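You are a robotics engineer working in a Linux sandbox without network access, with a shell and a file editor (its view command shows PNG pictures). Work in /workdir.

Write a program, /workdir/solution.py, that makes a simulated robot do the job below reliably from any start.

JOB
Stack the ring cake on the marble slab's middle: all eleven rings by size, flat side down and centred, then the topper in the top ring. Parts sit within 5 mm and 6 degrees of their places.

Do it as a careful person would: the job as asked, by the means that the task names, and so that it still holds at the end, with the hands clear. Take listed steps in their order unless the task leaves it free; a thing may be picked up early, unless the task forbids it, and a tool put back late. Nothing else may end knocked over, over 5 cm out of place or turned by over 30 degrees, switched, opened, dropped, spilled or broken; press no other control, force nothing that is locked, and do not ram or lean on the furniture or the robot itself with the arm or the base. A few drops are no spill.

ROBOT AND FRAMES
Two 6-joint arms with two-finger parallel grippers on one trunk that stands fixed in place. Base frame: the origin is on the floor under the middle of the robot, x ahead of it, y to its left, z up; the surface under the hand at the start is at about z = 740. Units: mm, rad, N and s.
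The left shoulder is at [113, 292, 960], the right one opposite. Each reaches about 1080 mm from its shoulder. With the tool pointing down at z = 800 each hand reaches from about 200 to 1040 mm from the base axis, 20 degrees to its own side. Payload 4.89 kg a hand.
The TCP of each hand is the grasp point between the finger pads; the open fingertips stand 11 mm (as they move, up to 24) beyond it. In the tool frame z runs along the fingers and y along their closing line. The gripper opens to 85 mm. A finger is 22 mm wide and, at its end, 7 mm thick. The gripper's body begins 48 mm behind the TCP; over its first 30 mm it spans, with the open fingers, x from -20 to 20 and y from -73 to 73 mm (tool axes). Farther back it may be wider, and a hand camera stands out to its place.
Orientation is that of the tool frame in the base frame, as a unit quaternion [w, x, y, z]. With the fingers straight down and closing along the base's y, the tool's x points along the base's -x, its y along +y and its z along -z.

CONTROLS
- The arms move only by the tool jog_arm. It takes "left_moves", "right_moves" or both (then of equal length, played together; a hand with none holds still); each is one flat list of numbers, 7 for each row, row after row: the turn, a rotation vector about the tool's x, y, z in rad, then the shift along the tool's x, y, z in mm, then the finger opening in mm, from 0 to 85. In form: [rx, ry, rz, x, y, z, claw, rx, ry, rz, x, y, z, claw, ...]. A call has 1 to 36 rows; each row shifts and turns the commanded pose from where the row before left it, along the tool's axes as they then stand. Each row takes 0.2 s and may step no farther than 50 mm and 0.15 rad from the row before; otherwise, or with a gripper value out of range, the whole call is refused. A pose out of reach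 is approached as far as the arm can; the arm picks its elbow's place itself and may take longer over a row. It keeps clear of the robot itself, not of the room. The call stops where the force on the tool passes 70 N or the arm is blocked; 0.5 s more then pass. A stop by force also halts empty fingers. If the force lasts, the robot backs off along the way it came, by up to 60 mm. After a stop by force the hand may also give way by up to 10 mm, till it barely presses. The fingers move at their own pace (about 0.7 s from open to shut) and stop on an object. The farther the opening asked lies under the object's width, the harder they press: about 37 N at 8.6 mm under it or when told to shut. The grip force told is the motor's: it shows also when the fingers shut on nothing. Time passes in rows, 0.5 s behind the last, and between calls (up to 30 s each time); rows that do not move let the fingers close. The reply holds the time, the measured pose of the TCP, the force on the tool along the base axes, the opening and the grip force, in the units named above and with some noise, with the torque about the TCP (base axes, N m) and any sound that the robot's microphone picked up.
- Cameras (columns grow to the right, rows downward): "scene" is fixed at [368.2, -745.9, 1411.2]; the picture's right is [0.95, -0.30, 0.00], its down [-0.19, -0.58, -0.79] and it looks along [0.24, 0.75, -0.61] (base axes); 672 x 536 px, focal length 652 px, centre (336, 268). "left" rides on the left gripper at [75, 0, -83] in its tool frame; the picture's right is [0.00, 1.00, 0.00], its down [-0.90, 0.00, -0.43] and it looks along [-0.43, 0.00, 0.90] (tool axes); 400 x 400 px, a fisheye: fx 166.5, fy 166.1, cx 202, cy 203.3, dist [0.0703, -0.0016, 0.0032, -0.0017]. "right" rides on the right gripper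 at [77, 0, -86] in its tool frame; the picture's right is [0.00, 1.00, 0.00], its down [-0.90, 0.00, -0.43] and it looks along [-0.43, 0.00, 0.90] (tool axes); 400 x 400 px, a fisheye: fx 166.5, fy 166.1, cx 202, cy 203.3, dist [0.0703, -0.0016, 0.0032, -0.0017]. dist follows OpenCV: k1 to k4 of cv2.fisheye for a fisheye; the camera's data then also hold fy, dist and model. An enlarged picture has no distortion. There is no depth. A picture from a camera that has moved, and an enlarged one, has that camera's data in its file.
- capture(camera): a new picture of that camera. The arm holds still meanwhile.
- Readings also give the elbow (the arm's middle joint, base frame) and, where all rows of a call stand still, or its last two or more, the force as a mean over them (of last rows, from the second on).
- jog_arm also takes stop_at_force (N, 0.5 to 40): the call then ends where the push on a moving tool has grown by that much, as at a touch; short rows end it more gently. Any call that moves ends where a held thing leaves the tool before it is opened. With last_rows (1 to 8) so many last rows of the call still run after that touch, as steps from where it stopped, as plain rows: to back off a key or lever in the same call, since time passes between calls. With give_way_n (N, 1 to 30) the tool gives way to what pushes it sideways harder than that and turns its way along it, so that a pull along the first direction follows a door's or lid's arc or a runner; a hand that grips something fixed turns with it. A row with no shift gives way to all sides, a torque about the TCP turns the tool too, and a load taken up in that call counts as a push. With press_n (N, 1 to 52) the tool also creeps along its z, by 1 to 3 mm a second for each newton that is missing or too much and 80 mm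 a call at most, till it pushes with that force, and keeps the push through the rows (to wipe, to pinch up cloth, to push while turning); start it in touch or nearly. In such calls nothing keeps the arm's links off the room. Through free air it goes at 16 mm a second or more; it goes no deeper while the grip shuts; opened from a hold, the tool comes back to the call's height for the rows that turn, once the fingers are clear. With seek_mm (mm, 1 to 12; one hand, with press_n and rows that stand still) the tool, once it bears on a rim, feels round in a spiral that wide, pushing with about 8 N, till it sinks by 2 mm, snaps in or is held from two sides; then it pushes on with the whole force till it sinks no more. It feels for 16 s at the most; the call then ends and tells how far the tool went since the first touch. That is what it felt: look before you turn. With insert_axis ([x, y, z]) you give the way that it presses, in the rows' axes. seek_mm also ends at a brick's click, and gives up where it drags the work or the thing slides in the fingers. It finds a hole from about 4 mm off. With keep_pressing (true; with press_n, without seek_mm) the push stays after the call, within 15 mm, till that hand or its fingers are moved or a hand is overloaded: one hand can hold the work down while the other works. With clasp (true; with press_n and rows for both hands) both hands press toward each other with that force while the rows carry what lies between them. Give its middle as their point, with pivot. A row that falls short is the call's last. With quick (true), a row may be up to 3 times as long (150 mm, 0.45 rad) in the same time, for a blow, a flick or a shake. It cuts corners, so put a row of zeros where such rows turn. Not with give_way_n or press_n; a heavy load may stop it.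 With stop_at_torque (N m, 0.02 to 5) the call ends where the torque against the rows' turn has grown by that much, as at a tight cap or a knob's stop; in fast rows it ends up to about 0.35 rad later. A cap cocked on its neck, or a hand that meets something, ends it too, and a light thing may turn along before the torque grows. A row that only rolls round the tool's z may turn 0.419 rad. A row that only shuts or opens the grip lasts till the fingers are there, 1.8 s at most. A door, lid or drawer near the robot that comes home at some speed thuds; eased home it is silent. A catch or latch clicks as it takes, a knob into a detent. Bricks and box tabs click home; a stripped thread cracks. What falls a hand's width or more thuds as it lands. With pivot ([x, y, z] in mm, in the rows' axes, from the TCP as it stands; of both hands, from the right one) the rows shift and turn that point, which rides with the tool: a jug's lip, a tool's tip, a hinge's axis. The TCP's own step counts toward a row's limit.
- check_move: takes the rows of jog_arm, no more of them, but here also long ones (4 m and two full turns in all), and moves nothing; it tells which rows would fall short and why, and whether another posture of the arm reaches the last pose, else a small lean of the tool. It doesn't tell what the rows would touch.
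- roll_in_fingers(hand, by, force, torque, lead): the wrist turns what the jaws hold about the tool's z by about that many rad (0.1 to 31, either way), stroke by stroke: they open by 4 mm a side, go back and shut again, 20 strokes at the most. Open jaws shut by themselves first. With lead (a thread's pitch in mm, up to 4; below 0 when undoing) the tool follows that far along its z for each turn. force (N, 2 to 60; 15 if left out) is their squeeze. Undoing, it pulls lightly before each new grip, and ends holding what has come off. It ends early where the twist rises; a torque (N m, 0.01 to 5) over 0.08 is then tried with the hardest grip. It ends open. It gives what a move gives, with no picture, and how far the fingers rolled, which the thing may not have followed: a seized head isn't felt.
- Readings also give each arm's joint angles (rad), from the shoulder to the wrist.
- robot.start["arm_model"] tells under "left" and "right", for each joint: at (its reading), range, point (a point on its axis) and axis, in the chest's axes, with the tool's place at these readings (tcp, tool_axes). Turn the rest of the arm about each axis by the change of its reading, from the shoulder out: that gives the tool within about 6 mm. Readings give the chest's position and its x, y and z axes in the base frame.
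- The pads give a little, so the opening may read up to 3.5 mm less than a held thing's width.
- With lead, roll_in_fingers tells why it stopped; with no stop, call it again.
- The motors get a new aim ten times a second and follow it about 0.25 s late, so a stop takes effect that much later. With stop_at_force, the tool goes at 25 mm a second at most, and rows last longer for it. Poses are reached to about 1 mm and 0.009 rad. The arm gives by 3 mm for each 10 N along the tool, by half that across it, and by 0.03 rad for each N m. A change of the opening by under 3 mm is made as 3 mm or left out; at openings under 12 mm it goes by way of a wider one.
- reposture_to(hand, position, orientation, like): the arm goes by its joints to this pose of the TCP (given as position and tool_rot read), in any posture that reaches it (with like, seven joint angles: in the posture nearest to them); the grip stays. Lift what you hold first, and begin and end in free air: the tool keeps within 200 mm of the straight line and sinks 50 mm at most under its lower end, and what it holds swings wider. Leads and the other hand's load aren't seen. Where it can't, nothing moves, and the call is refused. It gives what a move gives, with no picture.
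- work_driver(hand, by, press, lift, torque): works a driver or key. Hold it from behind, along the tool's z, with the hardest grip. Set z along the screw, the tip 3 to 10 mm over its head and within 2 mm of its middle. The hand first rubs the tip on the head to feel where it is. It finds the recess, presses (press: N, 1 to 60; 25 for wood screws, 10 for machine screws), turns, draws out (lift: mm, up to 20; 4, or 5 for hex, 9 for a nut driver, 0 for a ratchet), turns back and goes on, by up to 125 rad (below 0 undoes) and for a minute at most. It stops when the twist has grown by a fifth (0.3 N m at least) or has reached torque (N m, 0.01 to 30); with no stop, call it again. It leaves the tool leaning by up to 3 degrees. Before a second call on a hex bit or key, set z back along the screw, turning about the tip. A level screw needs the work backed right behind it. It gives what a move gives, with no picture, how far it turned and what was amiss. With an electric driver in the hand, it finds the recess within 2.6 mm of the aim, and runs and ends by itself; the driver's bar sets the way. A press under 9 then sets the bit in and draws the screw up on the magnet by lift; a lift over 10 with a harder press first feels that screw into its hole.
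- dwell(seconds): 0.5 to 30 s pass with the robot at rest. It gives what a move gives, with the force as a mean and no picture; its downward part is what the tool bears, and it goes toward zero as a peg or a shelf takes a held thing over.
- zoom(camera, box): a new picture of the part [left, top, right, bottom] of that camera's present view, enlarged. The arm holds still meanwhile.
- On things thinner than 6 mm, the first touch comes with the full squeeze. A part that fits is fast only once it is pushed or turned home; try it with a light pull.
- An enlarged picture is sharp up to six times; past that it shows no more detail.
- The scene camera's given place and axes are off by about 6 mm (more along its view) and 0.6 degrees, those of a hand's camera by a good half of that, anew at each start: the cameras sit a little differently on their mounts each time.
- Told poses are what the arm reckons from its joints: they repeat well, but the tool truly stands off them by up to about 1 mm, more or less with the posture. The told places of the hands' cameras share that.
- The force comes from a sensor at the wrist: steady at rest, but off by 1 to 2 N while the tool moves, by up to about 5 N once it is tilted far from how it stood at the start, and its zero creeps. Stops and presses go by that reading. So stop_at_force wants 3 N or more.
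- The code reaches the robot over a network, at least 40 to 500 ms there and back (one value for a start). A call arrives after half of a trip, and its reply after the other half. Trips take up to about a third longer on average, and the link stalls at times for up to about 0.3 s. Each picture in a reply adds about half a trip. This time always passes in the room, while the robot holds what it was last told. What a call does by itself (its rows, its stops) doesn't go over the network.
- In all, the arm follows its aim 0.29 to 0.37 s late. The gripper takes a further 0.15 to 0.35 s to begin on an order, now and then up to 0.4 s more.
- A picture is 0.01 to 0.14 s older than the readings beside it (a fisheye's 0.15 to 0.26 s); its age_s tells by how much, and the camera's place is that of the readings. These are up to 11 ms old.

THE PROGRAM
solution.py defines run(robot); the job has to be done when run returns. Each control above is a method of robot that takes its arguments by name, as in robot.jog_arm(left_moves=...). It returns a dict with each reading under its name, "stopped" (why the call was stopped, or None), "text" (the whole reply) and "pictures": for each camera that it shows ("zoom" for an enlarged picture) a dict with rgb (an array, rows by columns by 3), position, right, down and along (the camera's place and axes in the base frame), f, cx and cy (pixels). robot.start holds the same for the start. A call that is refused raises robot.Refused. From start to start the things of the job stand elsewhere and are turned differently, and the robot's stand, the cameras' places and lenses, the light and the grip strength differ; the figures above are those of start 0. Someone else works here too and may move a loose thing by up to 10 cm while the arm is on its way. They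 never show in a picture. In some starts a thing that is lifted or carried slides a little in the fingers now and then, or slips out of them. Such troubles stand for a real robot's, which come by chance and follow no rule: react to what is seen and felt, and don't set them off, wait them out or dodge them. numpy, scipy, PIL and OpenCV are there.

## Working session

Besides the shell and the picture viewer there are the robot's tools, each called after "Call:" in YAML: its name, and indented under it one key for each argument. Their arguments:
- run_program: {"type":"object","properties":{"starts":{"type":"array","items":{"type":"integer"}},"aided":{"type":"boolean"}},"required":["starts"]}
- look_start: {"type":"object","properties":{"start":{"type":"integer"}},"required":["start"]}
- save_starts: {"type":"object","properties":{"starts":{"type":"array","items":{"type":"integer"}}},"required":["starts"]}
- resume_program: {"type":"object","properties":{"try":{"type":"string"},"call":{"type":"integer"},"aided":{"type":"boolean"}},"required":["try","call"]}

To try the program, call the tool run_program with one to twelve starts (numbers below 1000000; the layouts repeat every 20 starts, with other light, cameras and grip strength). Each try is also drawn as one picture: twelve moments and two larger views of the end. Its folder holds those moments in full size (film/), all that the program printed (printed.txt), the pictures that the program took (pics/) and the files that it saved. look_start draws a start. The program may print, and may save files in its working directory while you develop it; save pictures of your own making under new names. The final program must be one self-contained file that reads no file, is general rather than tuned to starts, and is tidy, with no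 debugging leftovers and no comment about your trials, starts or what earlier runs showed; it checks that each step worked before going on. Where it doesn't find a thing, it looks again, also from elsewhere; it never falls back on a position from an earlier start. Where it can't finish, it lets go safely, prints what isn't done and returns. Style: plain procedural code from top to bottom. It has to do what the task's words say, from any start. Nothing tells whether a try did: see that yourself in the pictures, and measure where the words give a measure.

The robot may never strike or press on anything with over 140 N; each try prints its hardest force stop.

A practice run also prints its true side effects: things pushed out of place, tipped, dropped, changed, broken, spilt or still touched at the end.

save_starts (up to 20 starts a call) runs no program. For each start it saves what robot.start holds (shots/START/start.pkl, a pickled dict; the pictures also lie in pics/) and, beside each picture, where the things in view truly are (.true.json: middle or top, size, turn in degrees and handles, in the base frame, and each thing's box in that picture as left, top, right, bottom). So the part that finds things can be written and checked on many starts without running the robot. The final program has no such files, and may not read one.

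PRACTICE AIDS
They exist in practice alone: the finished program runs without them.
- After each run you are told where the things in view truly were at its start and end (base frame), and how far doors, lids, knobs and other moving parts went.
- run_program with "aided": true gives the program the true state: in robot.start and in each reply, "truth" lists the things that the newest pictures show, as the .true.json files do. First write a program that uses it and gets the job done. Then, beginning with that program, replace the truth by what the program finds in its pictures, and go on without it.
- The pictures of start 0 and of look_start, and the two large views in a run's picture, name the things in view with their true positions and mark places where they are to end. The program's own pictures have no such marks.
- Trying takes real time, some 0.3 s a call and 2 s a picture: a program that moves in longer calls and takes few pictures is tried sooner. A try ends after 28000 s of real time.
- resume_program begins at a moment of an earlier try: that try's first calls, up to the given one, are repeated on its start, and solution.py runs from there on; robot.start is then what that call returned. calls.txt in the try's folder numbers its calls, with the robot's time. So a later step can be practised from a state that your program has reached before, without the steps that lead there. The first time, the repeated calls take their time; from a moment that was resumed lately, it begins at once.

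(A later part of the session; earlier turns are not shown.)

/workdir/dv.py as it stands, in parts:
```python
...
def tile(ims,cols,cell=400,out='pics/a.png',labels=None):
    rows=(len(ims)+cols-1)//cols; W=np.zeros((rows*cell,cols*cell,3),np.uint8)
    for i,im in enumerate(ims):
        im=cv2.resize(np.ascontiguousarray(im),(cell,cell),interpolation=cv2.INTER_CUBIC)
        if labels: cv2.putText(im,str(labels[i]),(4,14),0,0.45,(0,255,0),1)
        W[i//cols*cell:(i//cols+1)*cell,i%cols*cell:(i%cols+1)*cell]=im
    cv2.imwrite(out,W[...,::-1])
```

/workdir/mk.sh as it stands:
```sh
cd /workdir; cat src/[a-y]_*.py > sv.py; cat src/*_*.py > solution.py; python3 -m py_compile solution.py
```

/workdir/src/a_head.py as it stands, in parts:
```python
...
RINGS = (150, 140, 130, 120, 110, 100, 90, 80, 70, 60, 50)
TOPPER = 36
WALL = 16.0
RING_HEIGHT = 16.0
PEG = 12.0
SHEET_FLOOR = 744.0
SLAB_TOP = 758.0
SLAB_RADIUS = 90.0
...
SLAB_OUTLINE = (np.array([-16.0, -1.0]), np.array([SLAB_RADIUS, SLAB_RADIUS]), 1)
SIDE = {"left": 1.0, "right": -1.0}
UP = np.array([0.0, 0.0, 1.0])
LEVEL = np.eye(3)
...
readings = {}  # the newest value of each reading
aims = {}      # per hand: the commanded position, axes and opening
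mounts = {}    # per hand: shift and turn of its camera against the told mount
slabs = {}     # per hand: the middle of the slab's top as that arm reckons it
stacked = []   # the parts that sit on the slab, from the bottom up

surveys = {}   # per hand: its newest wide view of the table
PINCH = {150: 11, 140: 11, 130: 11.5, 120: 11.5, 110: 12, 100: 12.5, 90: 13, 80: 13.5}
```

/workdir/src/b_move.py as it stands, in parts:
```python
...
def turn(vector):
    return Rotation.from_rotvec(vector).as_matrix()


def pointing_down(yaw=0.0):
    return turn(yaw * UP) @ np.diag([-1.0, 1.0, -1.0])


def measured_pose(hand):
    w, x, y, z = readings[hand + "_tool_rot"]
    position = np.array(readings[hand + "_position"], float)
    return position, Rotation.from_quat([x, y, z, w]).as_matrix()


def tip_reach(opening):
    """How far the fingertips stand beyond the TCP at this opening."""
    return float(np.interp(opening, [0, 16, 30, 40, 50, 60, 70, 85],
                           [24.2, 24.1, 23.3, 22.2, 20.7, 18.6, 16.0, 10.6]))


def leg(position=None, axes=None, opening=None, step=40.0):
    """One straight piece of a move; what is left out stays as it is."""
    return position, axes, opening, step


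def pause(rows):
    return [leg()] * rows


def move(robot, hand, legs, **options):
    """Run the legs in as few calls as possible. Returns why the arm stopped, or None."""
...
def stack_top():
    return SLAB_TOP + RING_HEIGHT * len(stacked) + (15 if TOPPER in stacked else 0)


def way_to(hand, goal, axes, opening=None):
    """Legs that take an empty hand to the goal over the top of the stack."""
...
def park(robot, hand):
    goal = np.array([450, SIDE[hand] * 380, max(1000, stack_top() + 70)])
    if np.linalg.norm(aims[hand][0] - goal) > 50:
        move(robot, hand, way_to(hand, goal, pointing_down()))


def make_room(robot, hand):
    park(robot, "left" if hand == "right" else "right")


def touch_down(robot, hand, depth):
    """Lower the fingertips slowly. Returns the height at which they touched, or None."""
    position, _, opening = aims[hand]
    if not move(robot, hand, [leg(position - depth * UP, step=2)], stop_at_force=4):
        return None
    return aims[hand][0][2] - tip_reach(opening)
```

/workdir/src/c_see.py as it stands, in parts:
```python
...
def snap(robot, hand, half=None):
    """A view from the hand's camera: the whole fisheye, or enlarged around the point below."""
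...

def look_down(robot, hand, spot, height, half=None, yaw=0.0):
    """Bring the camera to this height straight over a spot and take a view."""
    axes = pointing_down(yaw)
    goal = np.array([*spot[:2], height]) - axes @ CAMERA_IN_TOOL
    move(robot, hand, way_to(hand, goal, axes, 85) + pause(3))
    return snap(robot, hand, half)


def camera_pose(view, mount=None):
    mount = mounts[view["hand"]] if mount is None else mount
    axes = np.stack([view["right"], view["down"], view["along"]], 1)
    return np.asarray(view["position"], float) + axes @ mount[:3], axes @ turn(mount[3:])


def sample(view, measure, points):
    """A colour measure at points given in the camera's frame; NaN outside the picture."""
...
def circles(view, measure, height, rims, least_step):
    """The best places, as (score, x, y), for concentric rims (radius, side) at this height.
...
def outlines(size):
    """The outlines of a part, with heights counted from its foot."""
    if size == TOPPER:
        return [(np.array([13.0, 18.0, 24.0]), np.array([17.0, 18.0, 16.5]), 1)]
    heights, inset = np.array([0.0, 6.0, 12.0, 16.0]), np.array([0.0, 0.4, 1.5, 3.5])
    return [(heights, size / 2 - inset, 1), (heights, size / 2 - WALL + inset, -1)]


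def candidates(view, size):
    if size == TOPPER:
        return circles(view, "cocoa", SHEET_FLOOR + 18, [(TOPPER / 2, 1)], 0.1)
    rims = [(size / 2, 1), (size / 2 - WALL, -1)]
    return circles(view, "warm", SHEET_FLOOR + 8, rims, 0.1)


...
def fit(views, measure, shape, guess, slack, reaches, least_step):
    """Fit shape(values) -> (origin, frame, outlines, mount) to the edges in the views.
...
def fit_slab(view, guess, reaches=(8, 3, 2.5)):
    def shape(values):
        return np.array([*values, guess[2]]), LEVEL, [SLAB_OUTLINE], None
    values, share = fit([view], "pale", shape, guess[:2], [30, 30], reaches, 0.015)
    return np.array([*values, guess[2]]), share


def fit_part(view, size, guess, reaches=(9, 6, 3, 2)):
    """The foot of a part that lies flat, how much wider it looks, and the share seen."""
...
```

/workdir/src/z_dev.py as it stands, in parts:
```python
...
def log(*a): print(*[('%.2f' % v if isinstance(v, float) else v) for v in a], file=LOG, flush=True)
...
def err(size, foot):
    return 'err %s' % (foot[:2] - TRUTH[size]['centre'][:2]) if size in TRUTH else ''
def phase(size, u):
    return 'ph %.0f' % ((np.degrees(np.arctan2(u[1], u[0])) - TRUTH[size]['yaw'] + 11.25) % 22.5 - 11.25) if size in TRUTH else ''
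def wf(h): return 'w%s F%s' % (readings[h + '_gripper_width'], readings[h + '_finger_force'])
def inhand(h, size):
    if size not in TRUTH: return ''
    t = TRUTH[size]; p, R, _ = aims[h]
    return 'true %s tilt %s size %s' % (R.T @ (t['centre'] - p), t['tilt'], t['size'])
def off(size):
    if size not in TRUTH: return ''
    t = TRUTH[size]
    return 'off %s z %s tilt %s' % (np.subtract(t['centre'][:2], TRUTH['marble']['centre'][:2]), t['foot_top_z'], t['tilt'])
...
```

```bash
cd /workdir; python3 - <<'E'
s=open('src/a_head.py').read()
s=s[:s.index('\nsurveys = {}')]+'surveys = {}   # per hand: its newest wide view of the table\n'
open('src/a_head.py','w').write(s)
s=open('src/c_see.py').read()
s=s.replace('''def look_down(robot, hand, spot, height, half=None, yaw=0.0):''','''def look_down(robot, hand, spot, height, half=None, yaw=0.0):''')
s=s.replace('''way_to(hand, goal, axes, 85) + pause(3))''','''way_to(hand, goal, axes, None if is_holding(hand) else 85) + pause(3))''')
s+='''

def fit_hole(view, size, guess):
    """The foot of the stack's top ring, from the slab that shows through it, and the share seen."""
    heights, radii, side = outlines(size)[1]

    def shape(values):
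        return np.array([*values[:2], guess[2]]), LEVEL, [(heights, radii + values[2], side)], None
    values, share = fit([view], "warm", shape, [*guess[:2], 0], [30, 30, 0.3],
                        (min(14, radii[0] - 2), 6, 3, 2), 0.03)
    return np.array([*values[:2], guess[2]]), share


def fit_droop(view, size, held):
    """By how many rad a ring that is pinched by its wall hangs askew, and the share seen."""
    position, axes = measured_pose(view["hand"])
    half_height = RING_HEIGHT / 2 * UP

    def shape(values):
        droop, roll, slide, squash, blur = values
        frame = turn([droop, roll, 0]) @ np.diag([1, squash, -1])
        foot = [slide, 0, held[2]] - half_height + frame @ ([0, held[1], 0] - half_height)
        lines = [(h, radii + side * blur, side) for h, radii, side in outlines(size)]
        return position + axes @ foot, axes @ frame, lines, None
    fits = [fit([view], "warm", shape, [-np.sign(held[1]) * -droop, 0, 0, 0.8, 0],
                [0.2, 0.05, 1.5, 0.1, 0.5], (12, 8, 4, 2.5), 0.03) for droop in (0.0, 0.25)]
    values, share = max(fits, key=lambda result: result[1])
    log('  droop', [('%.2f %.2f %.1f %.2f %.1f' % tuple(v), '%.2f' % sh) for v, sh in fits])
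    return np.hypot(*values[:2]), share
'''
open('src/c_see.py','w').write(s)
s=open('src/b_move.py').read()
s=s.replace('''def leg(position''','''def is_holding(hand):
    return readings[hand + "_finger_force"] > 1


def leg(position''')
open('src/b_move.py','w').write(s)
E
cat > src/d_job.py <<'E'

# ---------------------------------------------------------------- finding things

def find_slab(robot, hand):
    """Look for the slab from several places. Returns the middle of its top, or None."""
    for spot in ((600, 0), (750, 0), (450, 0), (600, 200), (600, -200)):
        view = look_down(robot, hand, spot, max(1080, stack_top() + 220))
        score, x, y = circles(view, "pale", SLAB_TOP, [(SLAB_RADIUS, 1)], 0.05)[0]
        log('  find_slab', score, x, y)
        if score > 0.42:
            return np.array([x, y, SLAB_TOP])
    return None


def calibrate(robot, hand):
    """Find the slab, and from three views of its edge how the camera sits on the hand."""
    make_room(robot, hand)
    for _ in range(3):
        middle = find_slab(robot, hand)
        if middle is None:
            continue
        views = [look_down(robot, hand, middle, height, half, yaw)
                 for height, half, yaw in ((960, 95, 1.3), (1080, 75, 0.0), (960, 95, -1.3))]

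        def shape(values):
            return np.array([*values[6:], SLAB_TOP]), LEVEL, [SLAB_OUTLINE], values[:6]
        values, share = fit(views, "pale", shape, [0] * 6 + [*middle[:2]],
                            [8] * 3 + [0.012] * 3 + [30] * 2, (25, 10, 4, 2.5), 0.015)
        log(hand, 'calib', values[:3], 1000 * values[3:6], 'share', share, err('marble', values[6:]))
        if share > 0.85:
            mounts[hand], slabs[hand] = values[:6], np.array([*values[6:], SLAB_TOP])
            return True
    return False


def view_stack(robot, hand):
    """Look straight down on the slab and note anew where it is. Returns the view, or None."""
    middle = slabs[hand]
    for _ in range(3):
        view = look_down(robot, hand, middle, 1130 + (stack_top() - SLAB_TOP) / 4, 55)
        seen, share = fit_slab(view, middle)
        log('  view_stack', seen - slabs[hand], share, err('marble', seen))
        if share > 0.4 and np.linalg.norm(seen - middle) < 8:
            shift = seen - slabs[hand]
            for each in SIDE if np.linalg.norm(shift) > 4 else [hand]:
                slabs[each] = slabs[each] + shift
            return view
        middle = find_slab(robot, hand)
        if middle is None:
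            return None
    return None


def is_on_stack(hand, spot):
    return bool(stacked) and np.linalg.norm(spot[:2] - slabs[hand][:2]) < 60


def sightings(view, size):
    """Where a survey view seems to show this part, the likeliest place first."""
    found = []
    for score, x, y in candidates(view, size):
        if score > 0.3:
            foot, wider, share = fit_part(view, size, (x, y, SHEET_FLOOR))
            if size == TOPPER:
                found.append((score, np.array([x, y, SHEET_FLOOR])))
            elif abs(wider) < 6 and share > 0.4:
                found.append((share - abs(wider) / 20, foot))
    return [foot for _, foot in sorted(found, key=lambda item: -item[0])
            if not is_on_stack(view["hand"], foot)]


def hand_for(spot):
    return "left" if spot[1] > slabs["left"][1] else "right"


def survey(robot, hand, ahead=40, aside=290):
    make_room(robot, hand)
    spot = slabs[hand][:2] + (ahead, SIDE[hand] * aside)
    surveys[hand] = look_down(robot, hand, spot, 1080)


def inspect(robot, size, spot):
    """Look at a part from straight above. Returns the hand, its foot and the view, or None."""
    hand = hand_for(spot)
    make_room(robot, hand)
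    view = look_down(robot, hand, spot, 960, 80)
    foot, wider, share = fit_part(view, size, spot)
    log('  inspect', size, hand, foot, 'wider %.1f share %.2f' % (wider, share), err(size, foot))
    if share > 0.72 and (size == TOPPER or abs(wider) < 3.5):
        return hand, foot, view
    return None


def locate(robot, size, last_seen):
    """Find a loose part: where it was seen last, then by looking around anew."""
    spots = [spot for view in surveys.values() for spot in sightings(view, size)[:2]]
    for spot in spots if last_seen is None else [last_seen]:
        found = inspect(robot, size, spot)
        if found:
            return found
    for ahead, aside in ((40, 290), (0, 130), (-120, 250), (150, 400)):
        for hand in SIDE:
            survey(robot, hand, ahead, aside)
            for spot in sightings(surveys[hand], size)[:2]:
                found = inspect(robot, size, spot)
                if found:
                    return found
    return None


# ---------------------------------------------------------------- gripping

def grip_for(size):
    """How far from the part's axis the TCP goes, the opening before and the opening to hold."""
    if size == TOPPER:
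        return 0.0, 50.0, 34.0
    if size <= 70:
        return 0.0, size + 14.0, size * 0.77
    hole = size / 2 - WALL
    width = size / 2 - np.sqrt(hole ** 2 - 11 ** 2)
    return size / 2 - width / 2, width + 9, 12.0 if size > 100 else 12.5


def axes_along(direction):
    """Fingers down and closing along this direction, with the camera on the robot's side."""
    return pointing_down(np.arctan2(direction[1], direction[0]) % np.pi - np.pi / 2)


def free_direction(view, size, foot, tried):
    """The untried direction from the part's axis in which the fingers have the clearest floor."""
    hand = view["hand"]
    offset, opening, _ = grip_for(size)
    angles = np.radians(np.arange(0, 360, 5))
    outward = np.stack([np.cos(angles), np.sin(angles), 0 * angles], 1)
    across = np.cross(UP, outward)
    depth, side = (grid.ravel() for grid in np.meshgrid(np.arange(0, 27, 2), np.arange(-18, 19, 3)))
    weight = np.tile(np.where((depth < 17) & (np.abs(side) < 14), 1.0, 0.3), 2)
    along = np.concatenate([offset + opening / 2 + depth, offset - opening / 2 - depth])
    points = foot + along[:, None] * outward[:, None] + np.tile(side, 2)[:, None] * across[:, None]
    eye, axes = camera_pose(view)
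    clutter = 0
    for measure, scale in (("warm", 0.1), ("light", 1.0)):
        seen = sample(view, measure, (points - eye) @ axes)
        clutter += np.nan_to_num(np.minimum(np.abs(seen - np.nanmedian(seen)) / scale, 1), nan=0.3)
    cost = clutter @ weight / weight.sum() + 0.02 * SIDE[hand] * outward[:, 1]
    for direction in tried:
        cost += outward @ direction > np.cos(0.13)
    return outward[cost.argmin()]


def let_go(robot, hand, size, position):
    """Lower the hand gently to this position, open it and draw it up."""
    legs = [leg(position + 7 * UP, step=11), leg(position, step=3.5), leg(),
            leg(opening=grip_for(size)[1]), leg(), leg(position + 50 * UP, step=12)]
    return move(robot, hand, legs)


def pick(robot, hand, size, foot, outward):
    """Take a part up. Returns where its foot then lies in the tool's frame, or None."""
    offset, opening, closed = grip_for(size)
    axes = axes_along(outward)
    spot = foot + offset * outward
    on_stack = foot[2] >= SLAB_TOP
    height = 43 if size == TOPPER else RING_HEIGHT
    hover = spot + (height + 12 + tip_reach(opening)) * UP
    if move(robot, hand, way_to(hand, hover, axes, opening) + pause(3)):
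        return None
    if not on_stack:
        seen, wider, share = fit_part(snap(robot, hand, tag='last'), size, foot, (6, 3, 2))
        log('  last', 'dir %.0f' % np.degrees(np.arctan2(outward[1], outward[0])), phase(size, outward), seen - foot, 'wider %.1f share %.2f' % (wider, share), err(size, seen))
        if share < 0.3 or np.linalg.norm(seen - foot) > 4:
            return None
    floor = foot[2]
    if size == TOPPER or on_stack:
        position = spot + (34 if size == TOPPER else 2 + tip_reach(closed)) * UP
        if move(robot, hand, [leg(position, step=5)], stop_at_force=5):
            return None
    else:
        move(robot, hand, [leg(spot + (RING_HEIGHT + 3 + tip_reach(opening)) * UP)])
        floor = touch_down(robot, hand, RING_HEIGHT + 12)
        log('  floor', floor, readings[hand + '_ft_force'])
        if floor is None or floor > foot[2] + 2.5:
            return None
        position = np.array([*spot[:2], floor + 0.4 + tip_reach(closed)])
    stopped = move(robot, hand, [leg(position), leg(opening=opening - 6), leg(opening=closed),
                                 leg(position + 4 * UP), leg(position + 35 * UP, step=10)] + pause(2))
    log('  lifted', stopped, wf(hand))
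    if stopped or not is_holding(hand):
        return None
    held = axes.T @ (np.array([*foot[:2], floor]) - position)
    view = snap(robot, hand, tag='held')
    log('  held', inhand(hand, size), 'expected', held)
    if offset and not on_stack and fit_droop(view, size, held)[0] > 0.14:
        let_go(robot, hand, size, position + 1.5 * UP)
        return None
    return held


# ---------------------------------------------------------------- stacking

def seat_for(hand, size):
    """Where the foot of the next part belongs."""
    return slabs[hand] + (RING_HEIGHT * len(stacked) - (PEG if size == TOPPER else 0)) * UP


def carry(robot, hand, size, held):
    """Bring a held part over its seat. Returns the hand's position that seats it, or None."""
    for _ in range(3):
        position, axes, _ = aims[hand]
        goal = seat_for(hand, size) - axes @ held + INJECT(size)
        above = goal + 30 * UP
        back = (position - above) * (1, 1, 0)
        beside = above + back * min(1, (SLAB_RADIUS + size / 2) / max(np.linalg.norm(back), 1))
        clear = max(position[2], SHEET_FLOOR + 60 + held[2])
        stopped = move(robot, hand, [leg([*position[:2], clear], step=15),
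                                     leg([*beside[:2], max(clear, above[2])], step=25),
                                     leg(above, step=20)] + pause(3))
        view = snap(robot, hand, tag='over')
        log('  over', stopped, wf(hand), inhand(hand, size), off(size))
        if stopped or not is_holding(hand):
            return None
        seen, share = fit_slab(view, slabs[hand], (5, 3, 2.5))
        log('  slab check', seen - slabs[hand], share)
        if share > 0.2 and np.linalg.norm(seen - slabs[hand]) < 4:
            return goal
        if view_stack(robot, hand) is None:
            return None
    return None


def nudge(robot, hand, size, foot, seat):
    """Slide the top ring onto its seat with the pad of one finger."""
    offset, opening, _ = grip_for(size)
    outward = (foot - seat) / np.linalg.norm(foot - seat)
    level = (4 + tip_reach(opening)) * UP
    start = foot + offset * outward + level
    end = seat + (0.99 * size - opening) / 2 * outward + level
    move(robot, hand, way_to(hand, start + 20 * UP, axes_along(outward), opening) + pause(1))
    if not move(robot, hand, [leg(start, step=4)], stop_at_force=4):
        move(robot, hand, [leg(end, step=2), leg(), leg(end + 3 * outward)])
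    log('  nudged', readings['stopped'], readings[hand + '_ft_force'])
    move(robot, hand, [leg(aims[hand][0] + 40 * UP, step=12)])


def centre(robot, hand, size):
    """Check the ring just set down and slide it home. Returns its foot, or None if it isn't there."""
    for attempt in range(5):
        view = view_stack(robot, hand)
        if view is None:
            return None
        seat = seat_for(hand, size)
        foot, share = fit_hole(view, size, seat)
        miss = np.linalg.norm(foot - seat)
        log('  centre', foot - seat, 'share', share, off(size))
        if share < 0.4:
            return None
        if miss < 2.2 or miss > 8 or attempt == 4:
            return foot
        nudge(robot, hand, size, foot, seat)


def add_part(robot, size):
    """Put one part on the stack, trying again whenever a step fails. Returns whether it sits."""
    tried, foot = [], None
    for _ in range(8):
        if foot is not None and foot[2] >= SLAB_TOP:
            outward = (foot - seat_for(hand, size)) / np.linalg.norm(foot - seat_for(hand, size))
        else:
            found = locate(robot, size, foot)
            if not found:
                return False
            hand, foot, view = found
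            outward = free_direction(view, size, foot, tried)
            tried.append(outward)
        held = pick(robot, hand, size, foot, outward)
        goal = None if held is None else carry(robot, hand, size, held)
        if goal is None:
            snap(robot, hand, tag='lost'); log('  FAILED', TRUTH.get(size))
            move(robot, hand, [leg(opening=grip_for(size)[1])])
            continue
        if size == TOPPER:
            log('  topper in', move(robot, hand, [leg(goal + 14 * UP, step=5), leg(goal + UP, step=1.5)], stop_at_force=4), aims[hand][0] - goal, readings[hand + '_ft_force'])
            snap(robot, hand, tag='in'); log(off(size))
            move(robot, hand, [leg(opening=50), leg(), leg(goal + 60 * UP, step=10)])
            stacked.append(size)
            view_stack(robot, hand); log('  result', off(size), off(50))
            return True
        let_go(robot, hand, size, goal + 1.5 * UP)
        foot = centre(robot, hand, size)
        if foot is not None and np.linalg.norm(foot - seat_for(hand, size)) < 3.5:
            stacked.append(size)
            return True
    return False


def run(robot):
    readings.update(robot.start)
    for hand in SIDE:
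        aims[hand] = (*measured_pose(hand), 85.0)
        mounts[hand] = np.zeros(6)
    for hand in ("right", "left"):
        if not calibrate(robot, hand):
            return
        survey(robot, hand)
    for size in RINGS + (TOPPER,):
        log('==', size)
        if not add_part(robot, size):
            break
    for hand in SIDE:
        park(robot, hand)
E
cat >> src/z_dev.py <<'E'
RNG = np.random.default_rng(1)
def INJECT(size): return np.zeros(3)
E
sed -i 's/-np.sign(held\[1\]) \* -droop/np.sign(held[1]) * droop/' src/c_see.py; sh mk.sh
```

```text
(no output)
```

Call:
run_program:
  starts: [2,3]
  aided: true

```text
start 2: the program ran to its end; ended at 574 s after 265 calls; force stops 0; side effects: cake ring8 broken; cake ring10 broken; picture: runs/024_start2/film.png
truly, at the start (base frame, mm): marble cake slab middle [599.0, -29.0, 749.0], turned -95.0 degrees; cake ring middle [742.0, 319.0, 752.0], turned 90.0 degrees; cake ring middle [748.0, -371.0, 752.0], turned 130.0 degrees; cake ring middle [619.0, 188.0, 752.0], turned 170.0 degrees; cake ring middle [618.0, -231.0, 752.0], turned -150.0 degrees; cake ring middle [764.0, -221.0, 752.0], turned -110.0 degrees; cake ring middle [767.0, 169.0, 752.0], turned -70.0 degrees; cake ring middle [613.0, -405.0, 752.0], turned -30.0 degrees; cake ring middle [597.0, 366.0, 752.0], turned -110.0 degrees; cake ring middle [742.0, 319.0, 752.0], turned 50.0 degrees; cake ring middle [748.0, -371.0, 752.0], turned 90.0 degrees; cake ring middle [619.0, 188.0, 752.0], turned 130.0 degrees; chocolate topper middle [563.0, -321.0, 765.0], turned 90.0 degrees; grey baking sheet middle [684.0, 258.0, 744.0], turned -90.0 degrees; black baking sheet middle [688.0, -305.0, 744.0], turned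 -90.0 degrees
truly, at the end (base frame, mm): marble cake slab middle [599.0, -29.0, 749.0], turned -95.0 degrees; cake ring middle [601.0, -28.0, 766.0], turned 91.0 degrees; cake ring middle [599.0, -30.0, 782.0], turned 130.0 degrees; cake ring middle [599.0, -28.0, 798.0], turned 170.0 degrees; cake ring middle [598.0, -30.0, 814.0], turned -151.0 degrees; cake ring middle [598.0, -30.0, 830.0], turned -110.0 degrees; cake ring middle [599.0, -28.0, 846.0], turned -70.0 degrees; cake ring middle [599.0, -30.0, 862.0], turned -30.0 degrees; cake ring middle [600.0, -27.0, 878.0], turned -114.0 degrees; cake ring middle [601.0, -29.0, 894.0], turned 47.0 degrees; cake ring middle [598.0, -29.0, 910.0], turned 92.0 degrees; cake ring middle [600.0, -31.0, 926.0], turned 120.0 degrees; chocolate topper middle [600.0, -31.0, 947.0], turned 89.0 degrees; grey baking sheet middle [684.0, 258.0, 744.0], turned -90.0 degrees; black baking sheet middle [688.0, -305.0, 744.0], turned -90.0 degrees

start 3: the program ran to its end; ended at 132 s after 60 calls; force stops 0; side effects: none; picture: runs/024_start3/film.png
truly, at the start (base frame, mm): marble cake slab middle [622.0, 24.0, 749.0], turned -86.0 degrees; cake ring middle [736.0, 392.0, 752.0], turned 93.0 degrees; cake ring middle [750.0, -330.0, 752.0], turned 129.0 degrees; cake ring middle [619.0, 255.0, 752.0], turned 173.0 degrees; cake ring middle [624.0, -187.0, 752.0], turned -151.0 degrees; cake ring middle [770.0, -181.0, 752.0], turned -111.0 degrees; cake ring middle [768.0, 243.0, 752.0], turned -67.0 degrees; cake ring middle [614.0, -361.0, 752.0], turned -31.0 degrees; cake ring middle [588.0, 414.0, 752.0], turned 13.0 degrees; cake ring middle [736.0, 392.0, 752.0], turned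 53.0 degrees; cake ring middle [750.0, -330.0, 752.0], turned 89.0 degrees; cake ring middle [619.0, 255.0, 752.0], turned 133.0 degrees; chocolate topper middle [566.0, -275.0, 765.0], turned 89.0 degrees; black baking sheet middle [692.0, -263.0, 744.0], turned -91.0 degrees; grey baking sheet middle [681.0, 329.0, 744.0], turned -87.0 degrees; ring cake leaflet middle [967.0, -6.0, 873.0], turned -89.0 degrees
truly, at the end (base frame, mm): marble cake slab middle [622.0, 24.0, 749.0], turned -86.0 degrees; cake ring middle [676.0, 199.0, 768.0], turned 95.0 degrees; cake ring middle [750.0, -330.0, 752.0], turned 129.0 degrees; cake ring middle [619.0, 255.0, 752.0], turned 173.0 degrees; cake ring middle [624.0, -187.0, 752.0], turned -151.0 degrees; cake ring middle [770.0, -181.0, 752.0], turned -111.0 degrees; cake ring middle [768.0, 243.0, 752.0], turned -67.0 degrees; cake ring middle [614.0, -361.0, 752.0], turned -31.0 degrees; cake ring middle [588.0, 414.0, 752.0], turned 13.0 degrees; cake ring middle [736.0, 392.0, 752.0], turned 53.0 degrees; cake ring middle [750.0, -330.0, 752.0], turned 89.0 degrees; cake ring middle [619.0, 255.0, 752.0], turned 133.0 degrees; chocolate topper middle [566.0, -275.0, 765.0], turned 89.0 degrees; grey baking sheet middle [681.0, 329.0, 744.0], turned -87.0 degrees; black baking sheet middle [692.0, -263.0, 744.0], turned -91.0 degrees; yellow prep bowl middle [596.0, -713.0, 764.0], turned 90.0 degrees
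```

```bash
cd /workdir; cut -c1-210 runs/024_start2/log.txt | grep -v -e inspect -e floor -e ' last'; cut -c1-230 runs/024_start3/log.txt
```

```text
  find_slab 0.86 593.60 -28.20
right calib [-2.3  0.1  2. ] [-6.8  1.3  0.7] share 1.00 err [-1.2 -0.9]
  find_slab 0.89 598.70 -26.90
left calib [-1.2  1.3  1. ] [ 1.4 -1.7 -0.8] share 1.00 err [0.6 1. ]
== 150
  lifted None w13.3 F5.7
  held true [-0.7 66.6 21.3] tilt 5 size [150.0, 150.0, 16.0] expected [-0.  66.5 24.5]
  droop [('-0.04 -0.01 -0.5 0.76 -1.3', '0.60'), ('0.05 -0.09 -0.6 0.84 -1.1', '0.62')]
  over None w13.3 F5.7 true [-0.2 66.2 26.5] tilt 8 size [150.0, 150.0, 16.0] off [1. 1.] z [767.0, 804.0] tilt 8
  slab check [-0.5 -0.8  0. ] 0.59
  view_stack [-0.1  0.   0. ] 1.00 err [0.6 1. ]
  centre [1.1 0.6 0. ] share 1.00 off [2. 1.] z [758.0, 774.0] tilt 0
== 140
  lifted None w12.7 F5.0
  held true [ -1.6 -61.1  17.9] tilt 2 size [140.0, 140.0, 16.0] expected [ -0.  -61.4  24.5]
  droop [('0.01 0.01 -2.5 0.87 -0.1', '0.55'), ('-0.02 0.12 -0.8 0.83 -0.4', '0.40')]
  over None w12.7 F4.1 true [ -2.3 -60.9  24.5] tilt 7 size [140.0, 140.0, 16.0] off [ 1. -2.] z [786.0, 823.0] tilt 7
  slab check [-0.3  0.3  0. ] 0.54
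  view_stack [-0.3 -0.3  0. ] 1.00 err [-1.5 -1.3]
  centre [ 0.  -1.7  0. ] share 1.00 off [ 0. -1.] z [774.0, 790.0] tilt 0
== 130
  lifted None w13.9 F9.7
  held true [ -0.1 -56.   17.3] tilt 0 size [130.0, 130.0, 16.0] expected [  0.  -56.4  24.5]
  droop [('-0.00 -0.01 1.6 0.83 -0.7', '0.60'), ('-0.00 -0.01 1.6 0.83 -0.7', '0.61')]
  over None w13.6 F9.5 true [  0.1 -56.9  16.5] tilt 0 size [130.0, 130.0, 16.0] off [0. 1.] z [819.0, 837.0] tilt 0
  slab check [0.7 0.6 0. ] 0.53
  view_stack [-0.1  0.2  0. ] 1.00 err [0.5 1.2]
  centre [-0.7  0.9  0. ] share 1.00 off [0. 1.] z [790.0, 806.0] tilt 0
== 120
  lifted None w13.9 F7.3
  held true [  0.4 -50.9  17.2] tilt 0 size [120.0, 120.0, 16.0] expected [ -0.  -51.3  24.5]
  droop [('-0.05 -0.00 -0.3 0.89 -0.1', '0.61'), ('-0.06 -0.01 -0.4 0.89 -0.1', '0.61')]
  over None w13.6 F8.0 true [  0.5 -51.7  17.5] tilt 1 size [120.0, 120.0, 16.0] off [-2. -1.] z [835.0, 852.0] tilt 1
  slab check [-0.1  1.2  0. ] 0.53
  view_stack [-0.1 -0.   0. ] 1.00 err [-1.6 -1.3]
  centre [-1.6 -1.   0. ] share 1.00 off [-1.  0.] z [806.0, 822.0] tilt 0
== 110
  lifted None w13.6 F6.5
  held true [  0.4 -46.8  16.8] tilt 1 size [110.0, 110.0, 16.0] expected [  0.  -46.2  24.5]
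  droop [('-0.07 -0.02 -1.3 0.92 -0.4', '0.69'), ('-0.07 -0.02 -1.3 0.92 -0.4', '0.71')]
  over None w13.6 F7.1 true [  0.4 -46.3  15.5] tilt 1 size [110.0, 110.0, 16.0] off [-2. -1.] z [852.0, 870.0] tilt 1
  slab check [-0.   0.8  0. ] 0.57
  view_stack [0.1 0.  0. ] 1.00 err [-1.5 -1.2]
  centre [-1.7 -1.3  0. ] share 1.00 off [-1. -1.] z [822.0, 838.0] tilt 0
== 100
  lifted None w13.9 F7.5
  held true [ 1.1 41.2 17.5] tilt 0 size [100.0, 100.0, 16.0] expected [-0.  41.1 24.5]
  droop [('0.04 -0.02 0.1 0.86 -1.2', '0.70'), ('0.05 -0.03 -0.1 0.87 -1.2', '0.71')]
  over None w13.9 F7.3 true [ 0.5 41.3 16.5] tilt 2 size [100.0, 100.0, 16.0] off [0. 1.] z [866.0, 886.0] tilt 2
  slab check [-0.6 -1.3  0. ] 0.62
  view_stack [ 0.1 -0.3  0. ] 1.00 err [0.6 0.9]
  centre [-0.8  0.2  0. ] share 0.98 off [0. 1.] z [838.0, 854.0] tilt 0
== 90
  lifted None w13.9 F8.0
  held true [ -0.6 -35.4  16. ] tilt 0 size [90.0, 90.0, 16.0] expected [  0.  -35.9  24.5]
  droop [('-0.02 -0.03 -2.4 0.87 -0.0', '0.62'), ('-0.02 -0.01 -2.1 0.87 -0.1', '0.63')]
  over None w14.3 F6.3 true [ -0.6 -36.6  13.5] tilt 7 size [90.0, 90.0, 16.0] off [-2. -2.] z [880.0, 910.0] tilt 7
  slab check [0.1 1.1 0. ] 0.62
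  view_stack [-0.1 -0.2  0. ] 1.00 err [-1.6 -1.4]
  centre [-0.5 -1.7  0. ] share 0.95 off [-1. -1.] z [854.0, 870.0] tilt 0
== 80
  lifted None w14.3 F8.7
  held true [  0.6 -30.8  16.7] tilt 0 size [80.0, 80.0, 16.0] expected [  0.  -30.7  24.5]
  droop [('-0.01 -0.04 1.3 0.86 -1.1', '0.72'), ('-0.01 -0.04 1.3 0.86 -1.1', '0.72')]
  over None w14.3 F8.6 true [  1.1 -31.2  16.5] tilt 0 size [80.0, 80.0, 16.0] off [0. 2.] z [900.0, 916.0] tilt 0
  slab check [0.6 0.9 0. ] 0.66
  view_stack [0.1 0.2 0. ] 1.00 err [0.7 1.2]
  centre [0.2 1.5 0. ] share 0.99 off [1. 2.] z [870.0, 886.0] tilt 0
== 70
  lifted stopped in row 10 (left hand): the held thing left the tool; the commanded pose is now the measured one w54.2 F0.1
  FAILED {'name': 'cake ring', 'centre': [741.0, 320.0, 752.0], 'size': [70.0, 70.0, 16.0], 'yaw': 46.0, 'tilt': 0, 'foot_top_z': [744.0, 760.0]}
  lifted None w53.3 F5.7
  held true [ 1.4  0.6 14.3] tilt 0 size [70.0, 70.0, 16.0] expected [ 0.   0.  20.3]
  over None w53.3 F5.4 true [-0.1 -1.7 13.3] tilt 0 size [70.0, 70.0, 16.0] off [2. 0.] z [915.0, 931.0] tilt 0
  slab check [-0.7 -0.8  0. ] 0.68
  view_stack [-0.2 -0.2  0. ] 1.00 err [0.5 1. ]
  centre [0.1 0.1 0. ] share 0.67 off [2. 0.] z [886.0, 902.0] tilt 0
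== 60
  lifted None w48.4 F7.8
  held true [ 0.9  0.7 15.2] tilt 0 size [60.0, 60.0, 16.0] expected [ 0.   0.  21.7]
  over None w48.4 F8.2 true [ 1.2  0.9 14.7] tilt 0 size [60.0, 60.0, 16.0] off [-1.  0.] z [931.0, 948.0] tilt 0
  slab check [-0.2  1.4  0. ] 0.68
  view_stack [0.  0.1 0. ] 1.00 err [-1.5 -1.3]
  centre [-0.8 -0.4  0. ] share 0.81 off [-1.  0.] z [902.0, 918.0] tilt 0
== 50
  lifted stopped in row 10 (left hand): the held thing left the tool; the commanded pose is now the measured one w38.8 F0.1
  FAILED {'name': 'cake ring', 'centre': [619.0, 188.0, 752.0], 'size': [50.0, 50.0, 16.0], 'yaw': 132.0, 'tilt': 0, 'foot_top_z': [744.0, 760.0]}
  lifted stopped in row 8 (left hand): the held thing left the tool; the commanded pose is now the measured one w38.8 F0.2
  FAILED {'name': 'cake ring', 'centre': [618.0, 187.0, 752.0], 'size': [50.0, 50.0, 16.0], 'yaw': 130.0, 'tilt': 0, 'foot_top_z': [744.0, 760.0]}
  lifted stopped in row 9 (left hand): the held thing left the tool; the commanded pose is now the measured one w38.8 F0.0
  FAILED {'name': 'cake ring', 'centre': [618.0, 188.0, 752.0], 'size': [50.0, 50.0, 16.0], 'yaw': 133.0, 'tilt': 0, 'foot_top_z': [744.0, 760.0]}
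  FAILED {'name': 'cake ring', 'centre': [671.0, 148.0, 752.0], 'size': [50.0, 50.0, 16.0], 'yaw': 133.0, 'tilt': 0, 'foot_top_z': [744.0, 760.0]}
  lifted stopped in row 9 (left hand): the held thing left the tool; the commanded pose is now the measured one w39.1 F0.0
  FAILED {'name': 'cake ring', 'centre': [671.0, 148.0, 752.0], 'size': [50.0, 50.0, 16.0], 'yaw': 126.0, 'tilt': 0, 'foot_top_z': [744.0, 760.0]}
  lifted stopped in row 9 (left hand): the held thing left the tool; the commanded pose is now the measured one w39.1 F0.1
  FAILED {'name': 'cake ring', 'centre': [670.0, 147.0, 752.0], 'size': [50.0, 50.0, 16.0], 'yaw': 121.0, 'tilt': 0, 'foot_top_z': [744.0, 760.0]}
  lifted None w38.8 F2.2
  held true [ 0.1  0.5 14.8] tilt 0 size [50.0, 50.0, 16.0] expected [ 0.   0.  22.8]
  over None w38.8 F1.2 true [ 1.  -1.1 14.8] tilt 0 size [50.0, 50.0, 16.0] off [-1.  1.] z [948.0, 964.0] tilt 0
  slab check [-0.1  1.   0. ] 0.68
  view_stack [0.4 0.3 0. ] 1.00 err [0.9 1.2]
  centre [-2.2 -0.9  0. ] share 0.70 off [0. 1.] z [918.0, 934.0] tilt 0
  nudged None [0.2, -0.2, 0.0]
  view_stack [ 0. -0.  0.] 1.00 err [0.9 1.2]
  centre [-2.2 -0.7  0. ] share 0.57 off [0. 1.] z [918.0, 934.0] tilt 0
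  nudged None [0.3, 0.0, 0.2]
  view_stack [0.1 0.1 0. ] 1.00 err [1.  1.3]
  centre [-1.9 -0.4  0. ] share 0.62 off [0. 1.] z [918.0, 934.0] tilt 0
== 36
  lifted None w35.6 F2.9
  held true [-0.2 -0.9 13. ] tilt 1 size [36.0, 36.0, 43.0] expected [ 0.  0. 34.]
  over None w35.6 F2.5 true [-2.9 -1.  12. ] tilt 1 size [36.0, 36.0, 43.0] off [ 1. -3.] z [952.0, 996.0] tilt 1
  slab check [-0.5 -0.   0. ] 0.69
  topper in None [0. 0. 1.] [-0.6, 0.1, 0.6]
off [ 1. -3.] z [925.0, 968.0] tilt 0
  view_stack [0.2 0.1 0. ] 1.00 err [-1.3 -1.1]
  result off [ 1. -2.] z [925.0, 969.0] tilt 1 off [ 1. -2.] z [918.0, 934.0] tilt 0
clock 574.40 pictures 96
  find_slab 0.87 623.50 26.20
right calib [-2.1  0.1 -0.3] [ 0.5 -2.4 -1.2] share 1.00 err [ 2.1 -1. ]
  find_slab 0.89 622.80 21.40
left calib [ 1.8  0.5 -1.2] [2.5 1.9 0.9] share 1.00 err [-0.3 -0.1]
== 150
  inspect 150 left [735.  391.9 744. ] wider 1.7 share 1.00 err [-1.  -0.1]
  last dir -135 ph -3 [ 1.2 -0.3  0. ] wider 1.6 share 0.75 err [ 0.2 -0.4]
  floor 744.27 [0.2, -0.2, 1.1]
  lifted None w14.0 F5.2
  held true [ 1.4 66.5 20.8] tilt 3 size [150.0, 150.0, 16.0] expected [ 0.  66.5 24.5]
  droop [('-0.04 0.02 0.7 0.78 -1.0', '0.57'), ('-0.03 0.01 0.7 0.78 -1.0', '0.57')]
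  over stopped in row 13 (left hand): the held thing left the tool; the commanded pose is now the measured one w11.2 F0.1 true [16.4 99.6 58.4] tilt 0 size [150.0, 150.0, 16.0] off [ 54. 175.] z [760.0, 776.0] tilt 0
  FAILED {'name': 'cake ring', 'centre': [676.0, 199.0, 768.0], 'size': [150.0, 150.0, 16.0], 'yaw': 95.0, 'tilt': 0, 'foot_top_z': [760.0, 776.0]}
  inspect 150 left [735.  391.9 744. ] wider 0.0 share 0.00 err [ 59.  192.9]
clock 132.10 pictures 24
```

View /workdir/runs/024_start2/film.png

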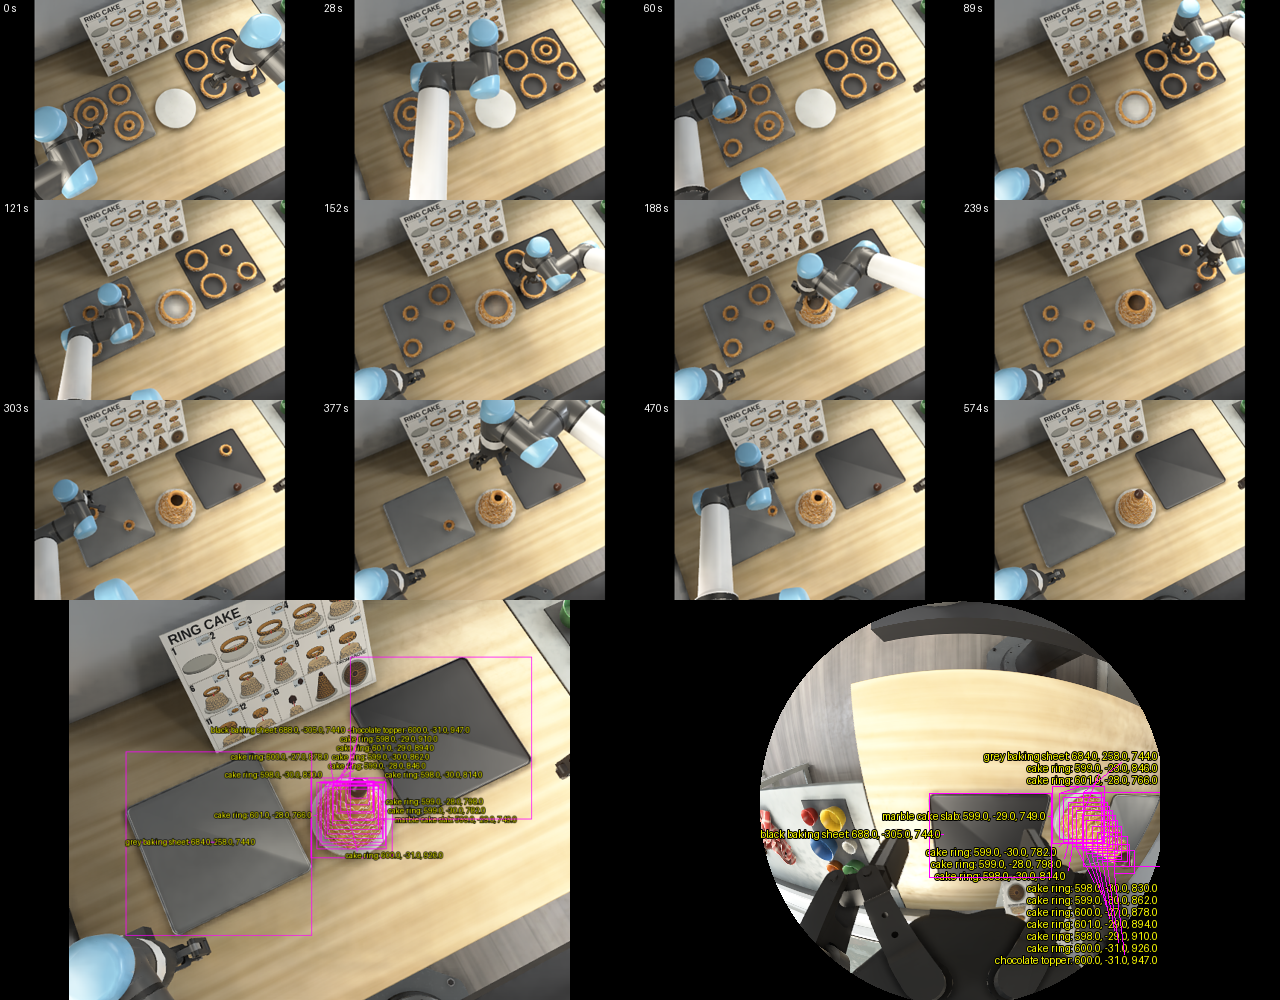

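```bash
cd /workdir; sed -n '/== 70/,$p' runs/018_start1/log.txt | grep -e lifted -e over -e held -e == -e LOST | cut -c1-150 | head -14; for f in runs/01[3-9]_*/log.txt runs/02[0-2]_*/log.txt; do grep -H -E '^(70|60|50) ' $f | cut -c6-200; done | head -70
```

```text
== 70
  lifted None w62.5 F1.1
  LOST {'name': 'cake ring', 'centre': [745.0, 375.0, 795.0], 'size': [70.0, 70.0, 16.0], 'yaw': 50.0, 'tilt': 0, 'foot_top_z': [787.0, 803.0]}
  lifted stopped in row 10 (left hand): the held thing left the tool; the commanded pose is now the measured one w61.4 F0.0
  LOST {'name': 'cake ring', 'centre': [745.0, 374.0, 752.0], 'size': [70.0, 70.0, 16.0], 'yaw': 58.0, 'tilt': 0, 'foot_top_z': [744.0, 760.0]}
  lifted None w62.5 F1.9
  held true [-0.3 -1.2 12.9] tilt 0 size [70.0, 70.0, 16.0] expected [ 0.   0.  18.4]
  over None w62.5 F1.8 true [ 1.3 -1.8 12.4] tilt 0 size [70.0, 70.0, 16.0] off [ 0. -1.] z [914.0, 930.0] tilt 0
== 60
  lifted stopped in row 7 (right hand): the held thing left the tool; the commanded pose is now the measured one w52.5 F0.0
  LOST {'name': 'cake ring', 'centre': [747.0, -321.0, 752.0], 'size': [60.0, 60.0, 16.0], 'yaw': 91.0, 'tilt': 0, 'foot_top_z': [744.0, 760.0]}
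  lifted None w51.1 F1.8
  held true [-1.3  0.6 12.6] tilt 0 size [60.0, 60.0, 16.0] expected [ 0.   0.  20.3]
  over None w51.1 F2.1 true [-1.  -0.1 11.3] tilt 0 size [60.0, 60.0, 16.0] off [-86. -12.] z [932.0, 949.0] tilt 0
019_start1/log.txt:60 cmd 49.2 ph 0: w50.7 F2.8|w50.7 F3.7|w50.7 F3.9|w50.7 F3.5 tilt 0 dz 33 -> [0. 0.] [60.0, 60.0] oval 1.010 sh 0.86
019_start1/log.txt:70 cmd 49.0 ph 0: w51.1 F8.4|w51.1 F8.1|w51.1 F7.9|w51.1 F7.8 tilt 0 dz 32 -> [ 0. -1.] [70.0, 70.0] oval 0.945 sh 0.98
019_start1/log.txt:50 cmd 41.0 ph 0: w40.7 F0.0 STOP|w40.7 F0.0|w40.7 F0.0|w40.7 F0.0 tilt 0 dz 0 -> [ 0. -1.] [50.0, 50.0] oval 0.911 sh 0.91
019_start2/log.txt:60 cmd 42.0 ph 0: w44.3 F10.2|w44.3 F9.6|w44.3 F10.0|w44.3 F9.7 tilt 0 dz 33 -> [0. 0.] [60.0, 60.0] oval 0.938 sh 0.88
019_start2/log.txt:70 cmd 53.2 ph 0: w55.5 F8.8|w55.5 F7.9|w55.5 F8.2|w55.5 F8.9 tilt 0 dz 33 -> [0. 1.] [70.0, 70.0] oval 0.986 sh 0.98
019_start2/log.txt:50 cmd 35.0 ph 0: w37.2 F10.7|w37.2 F10.6|w37.2 F10.9|w37.2 F11.0 tilt 0 dz 34 -> [-1.  0.] [50.0, 50.0] oval 0.947 sh 0.96
019_start3/log.txt:60 cmd 42.0 ph 0: w45.2 F7.4|w45.2 F7.8|w45.2 F7.8|w45.2 F6.7 tilt 0 dz 33 -> [0. 0.] [60.0, 60.0] oval 0.948 sh 0.89
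019_start3/log.txt:70 cmd 53.2 ph 0: w55.2 F6.0|w55.2 F6.7|w55.2 F6.5|w55.2 F5.5 tilt 0 dz 33 -> [0. 1.] [70.0, 70.0] oval 0.994 sh 0.99
019_start3/log.txt:50 cmd 35.0 ph 0: w38.0 F7.1|w37.6 F7.2|w37.6 F7.2|w37.6 F7.1 tilt 0 dz 34 -> [0. 1.] [50.0, 50.0] oval 0.974 sh 0.93
019_start5/log.txt:60 cmd 45.6 ph 0: w48.1 F6.4|w48.1 F6.4|w48.1 F6.7|w48.1 F6.1 tilt 0 dz 33 -> [0. 1.] [60.0, 60.0] oval 1.002 sh 0.87
019_start5/log.txt:70 cmd 57.4 ph 0: w58.8 F3.3|w58.8 F4.4|w58.8 F3.8|w58.8 F4.0 tilt 0 dz 34 -> [0. 0.] [70.0, 70.0] oval 1.015 sh 0.98
019_start5/log.txt:50 cmd 38.0 ph 0: w39.5 F6.1|w39.5 F5.5|w39.5 F5.3|w39.5 F5.8 tilt 0 dz 34 -> [0. 0.] [50.0, 50.0] oval 0.979 sh 0.91
```

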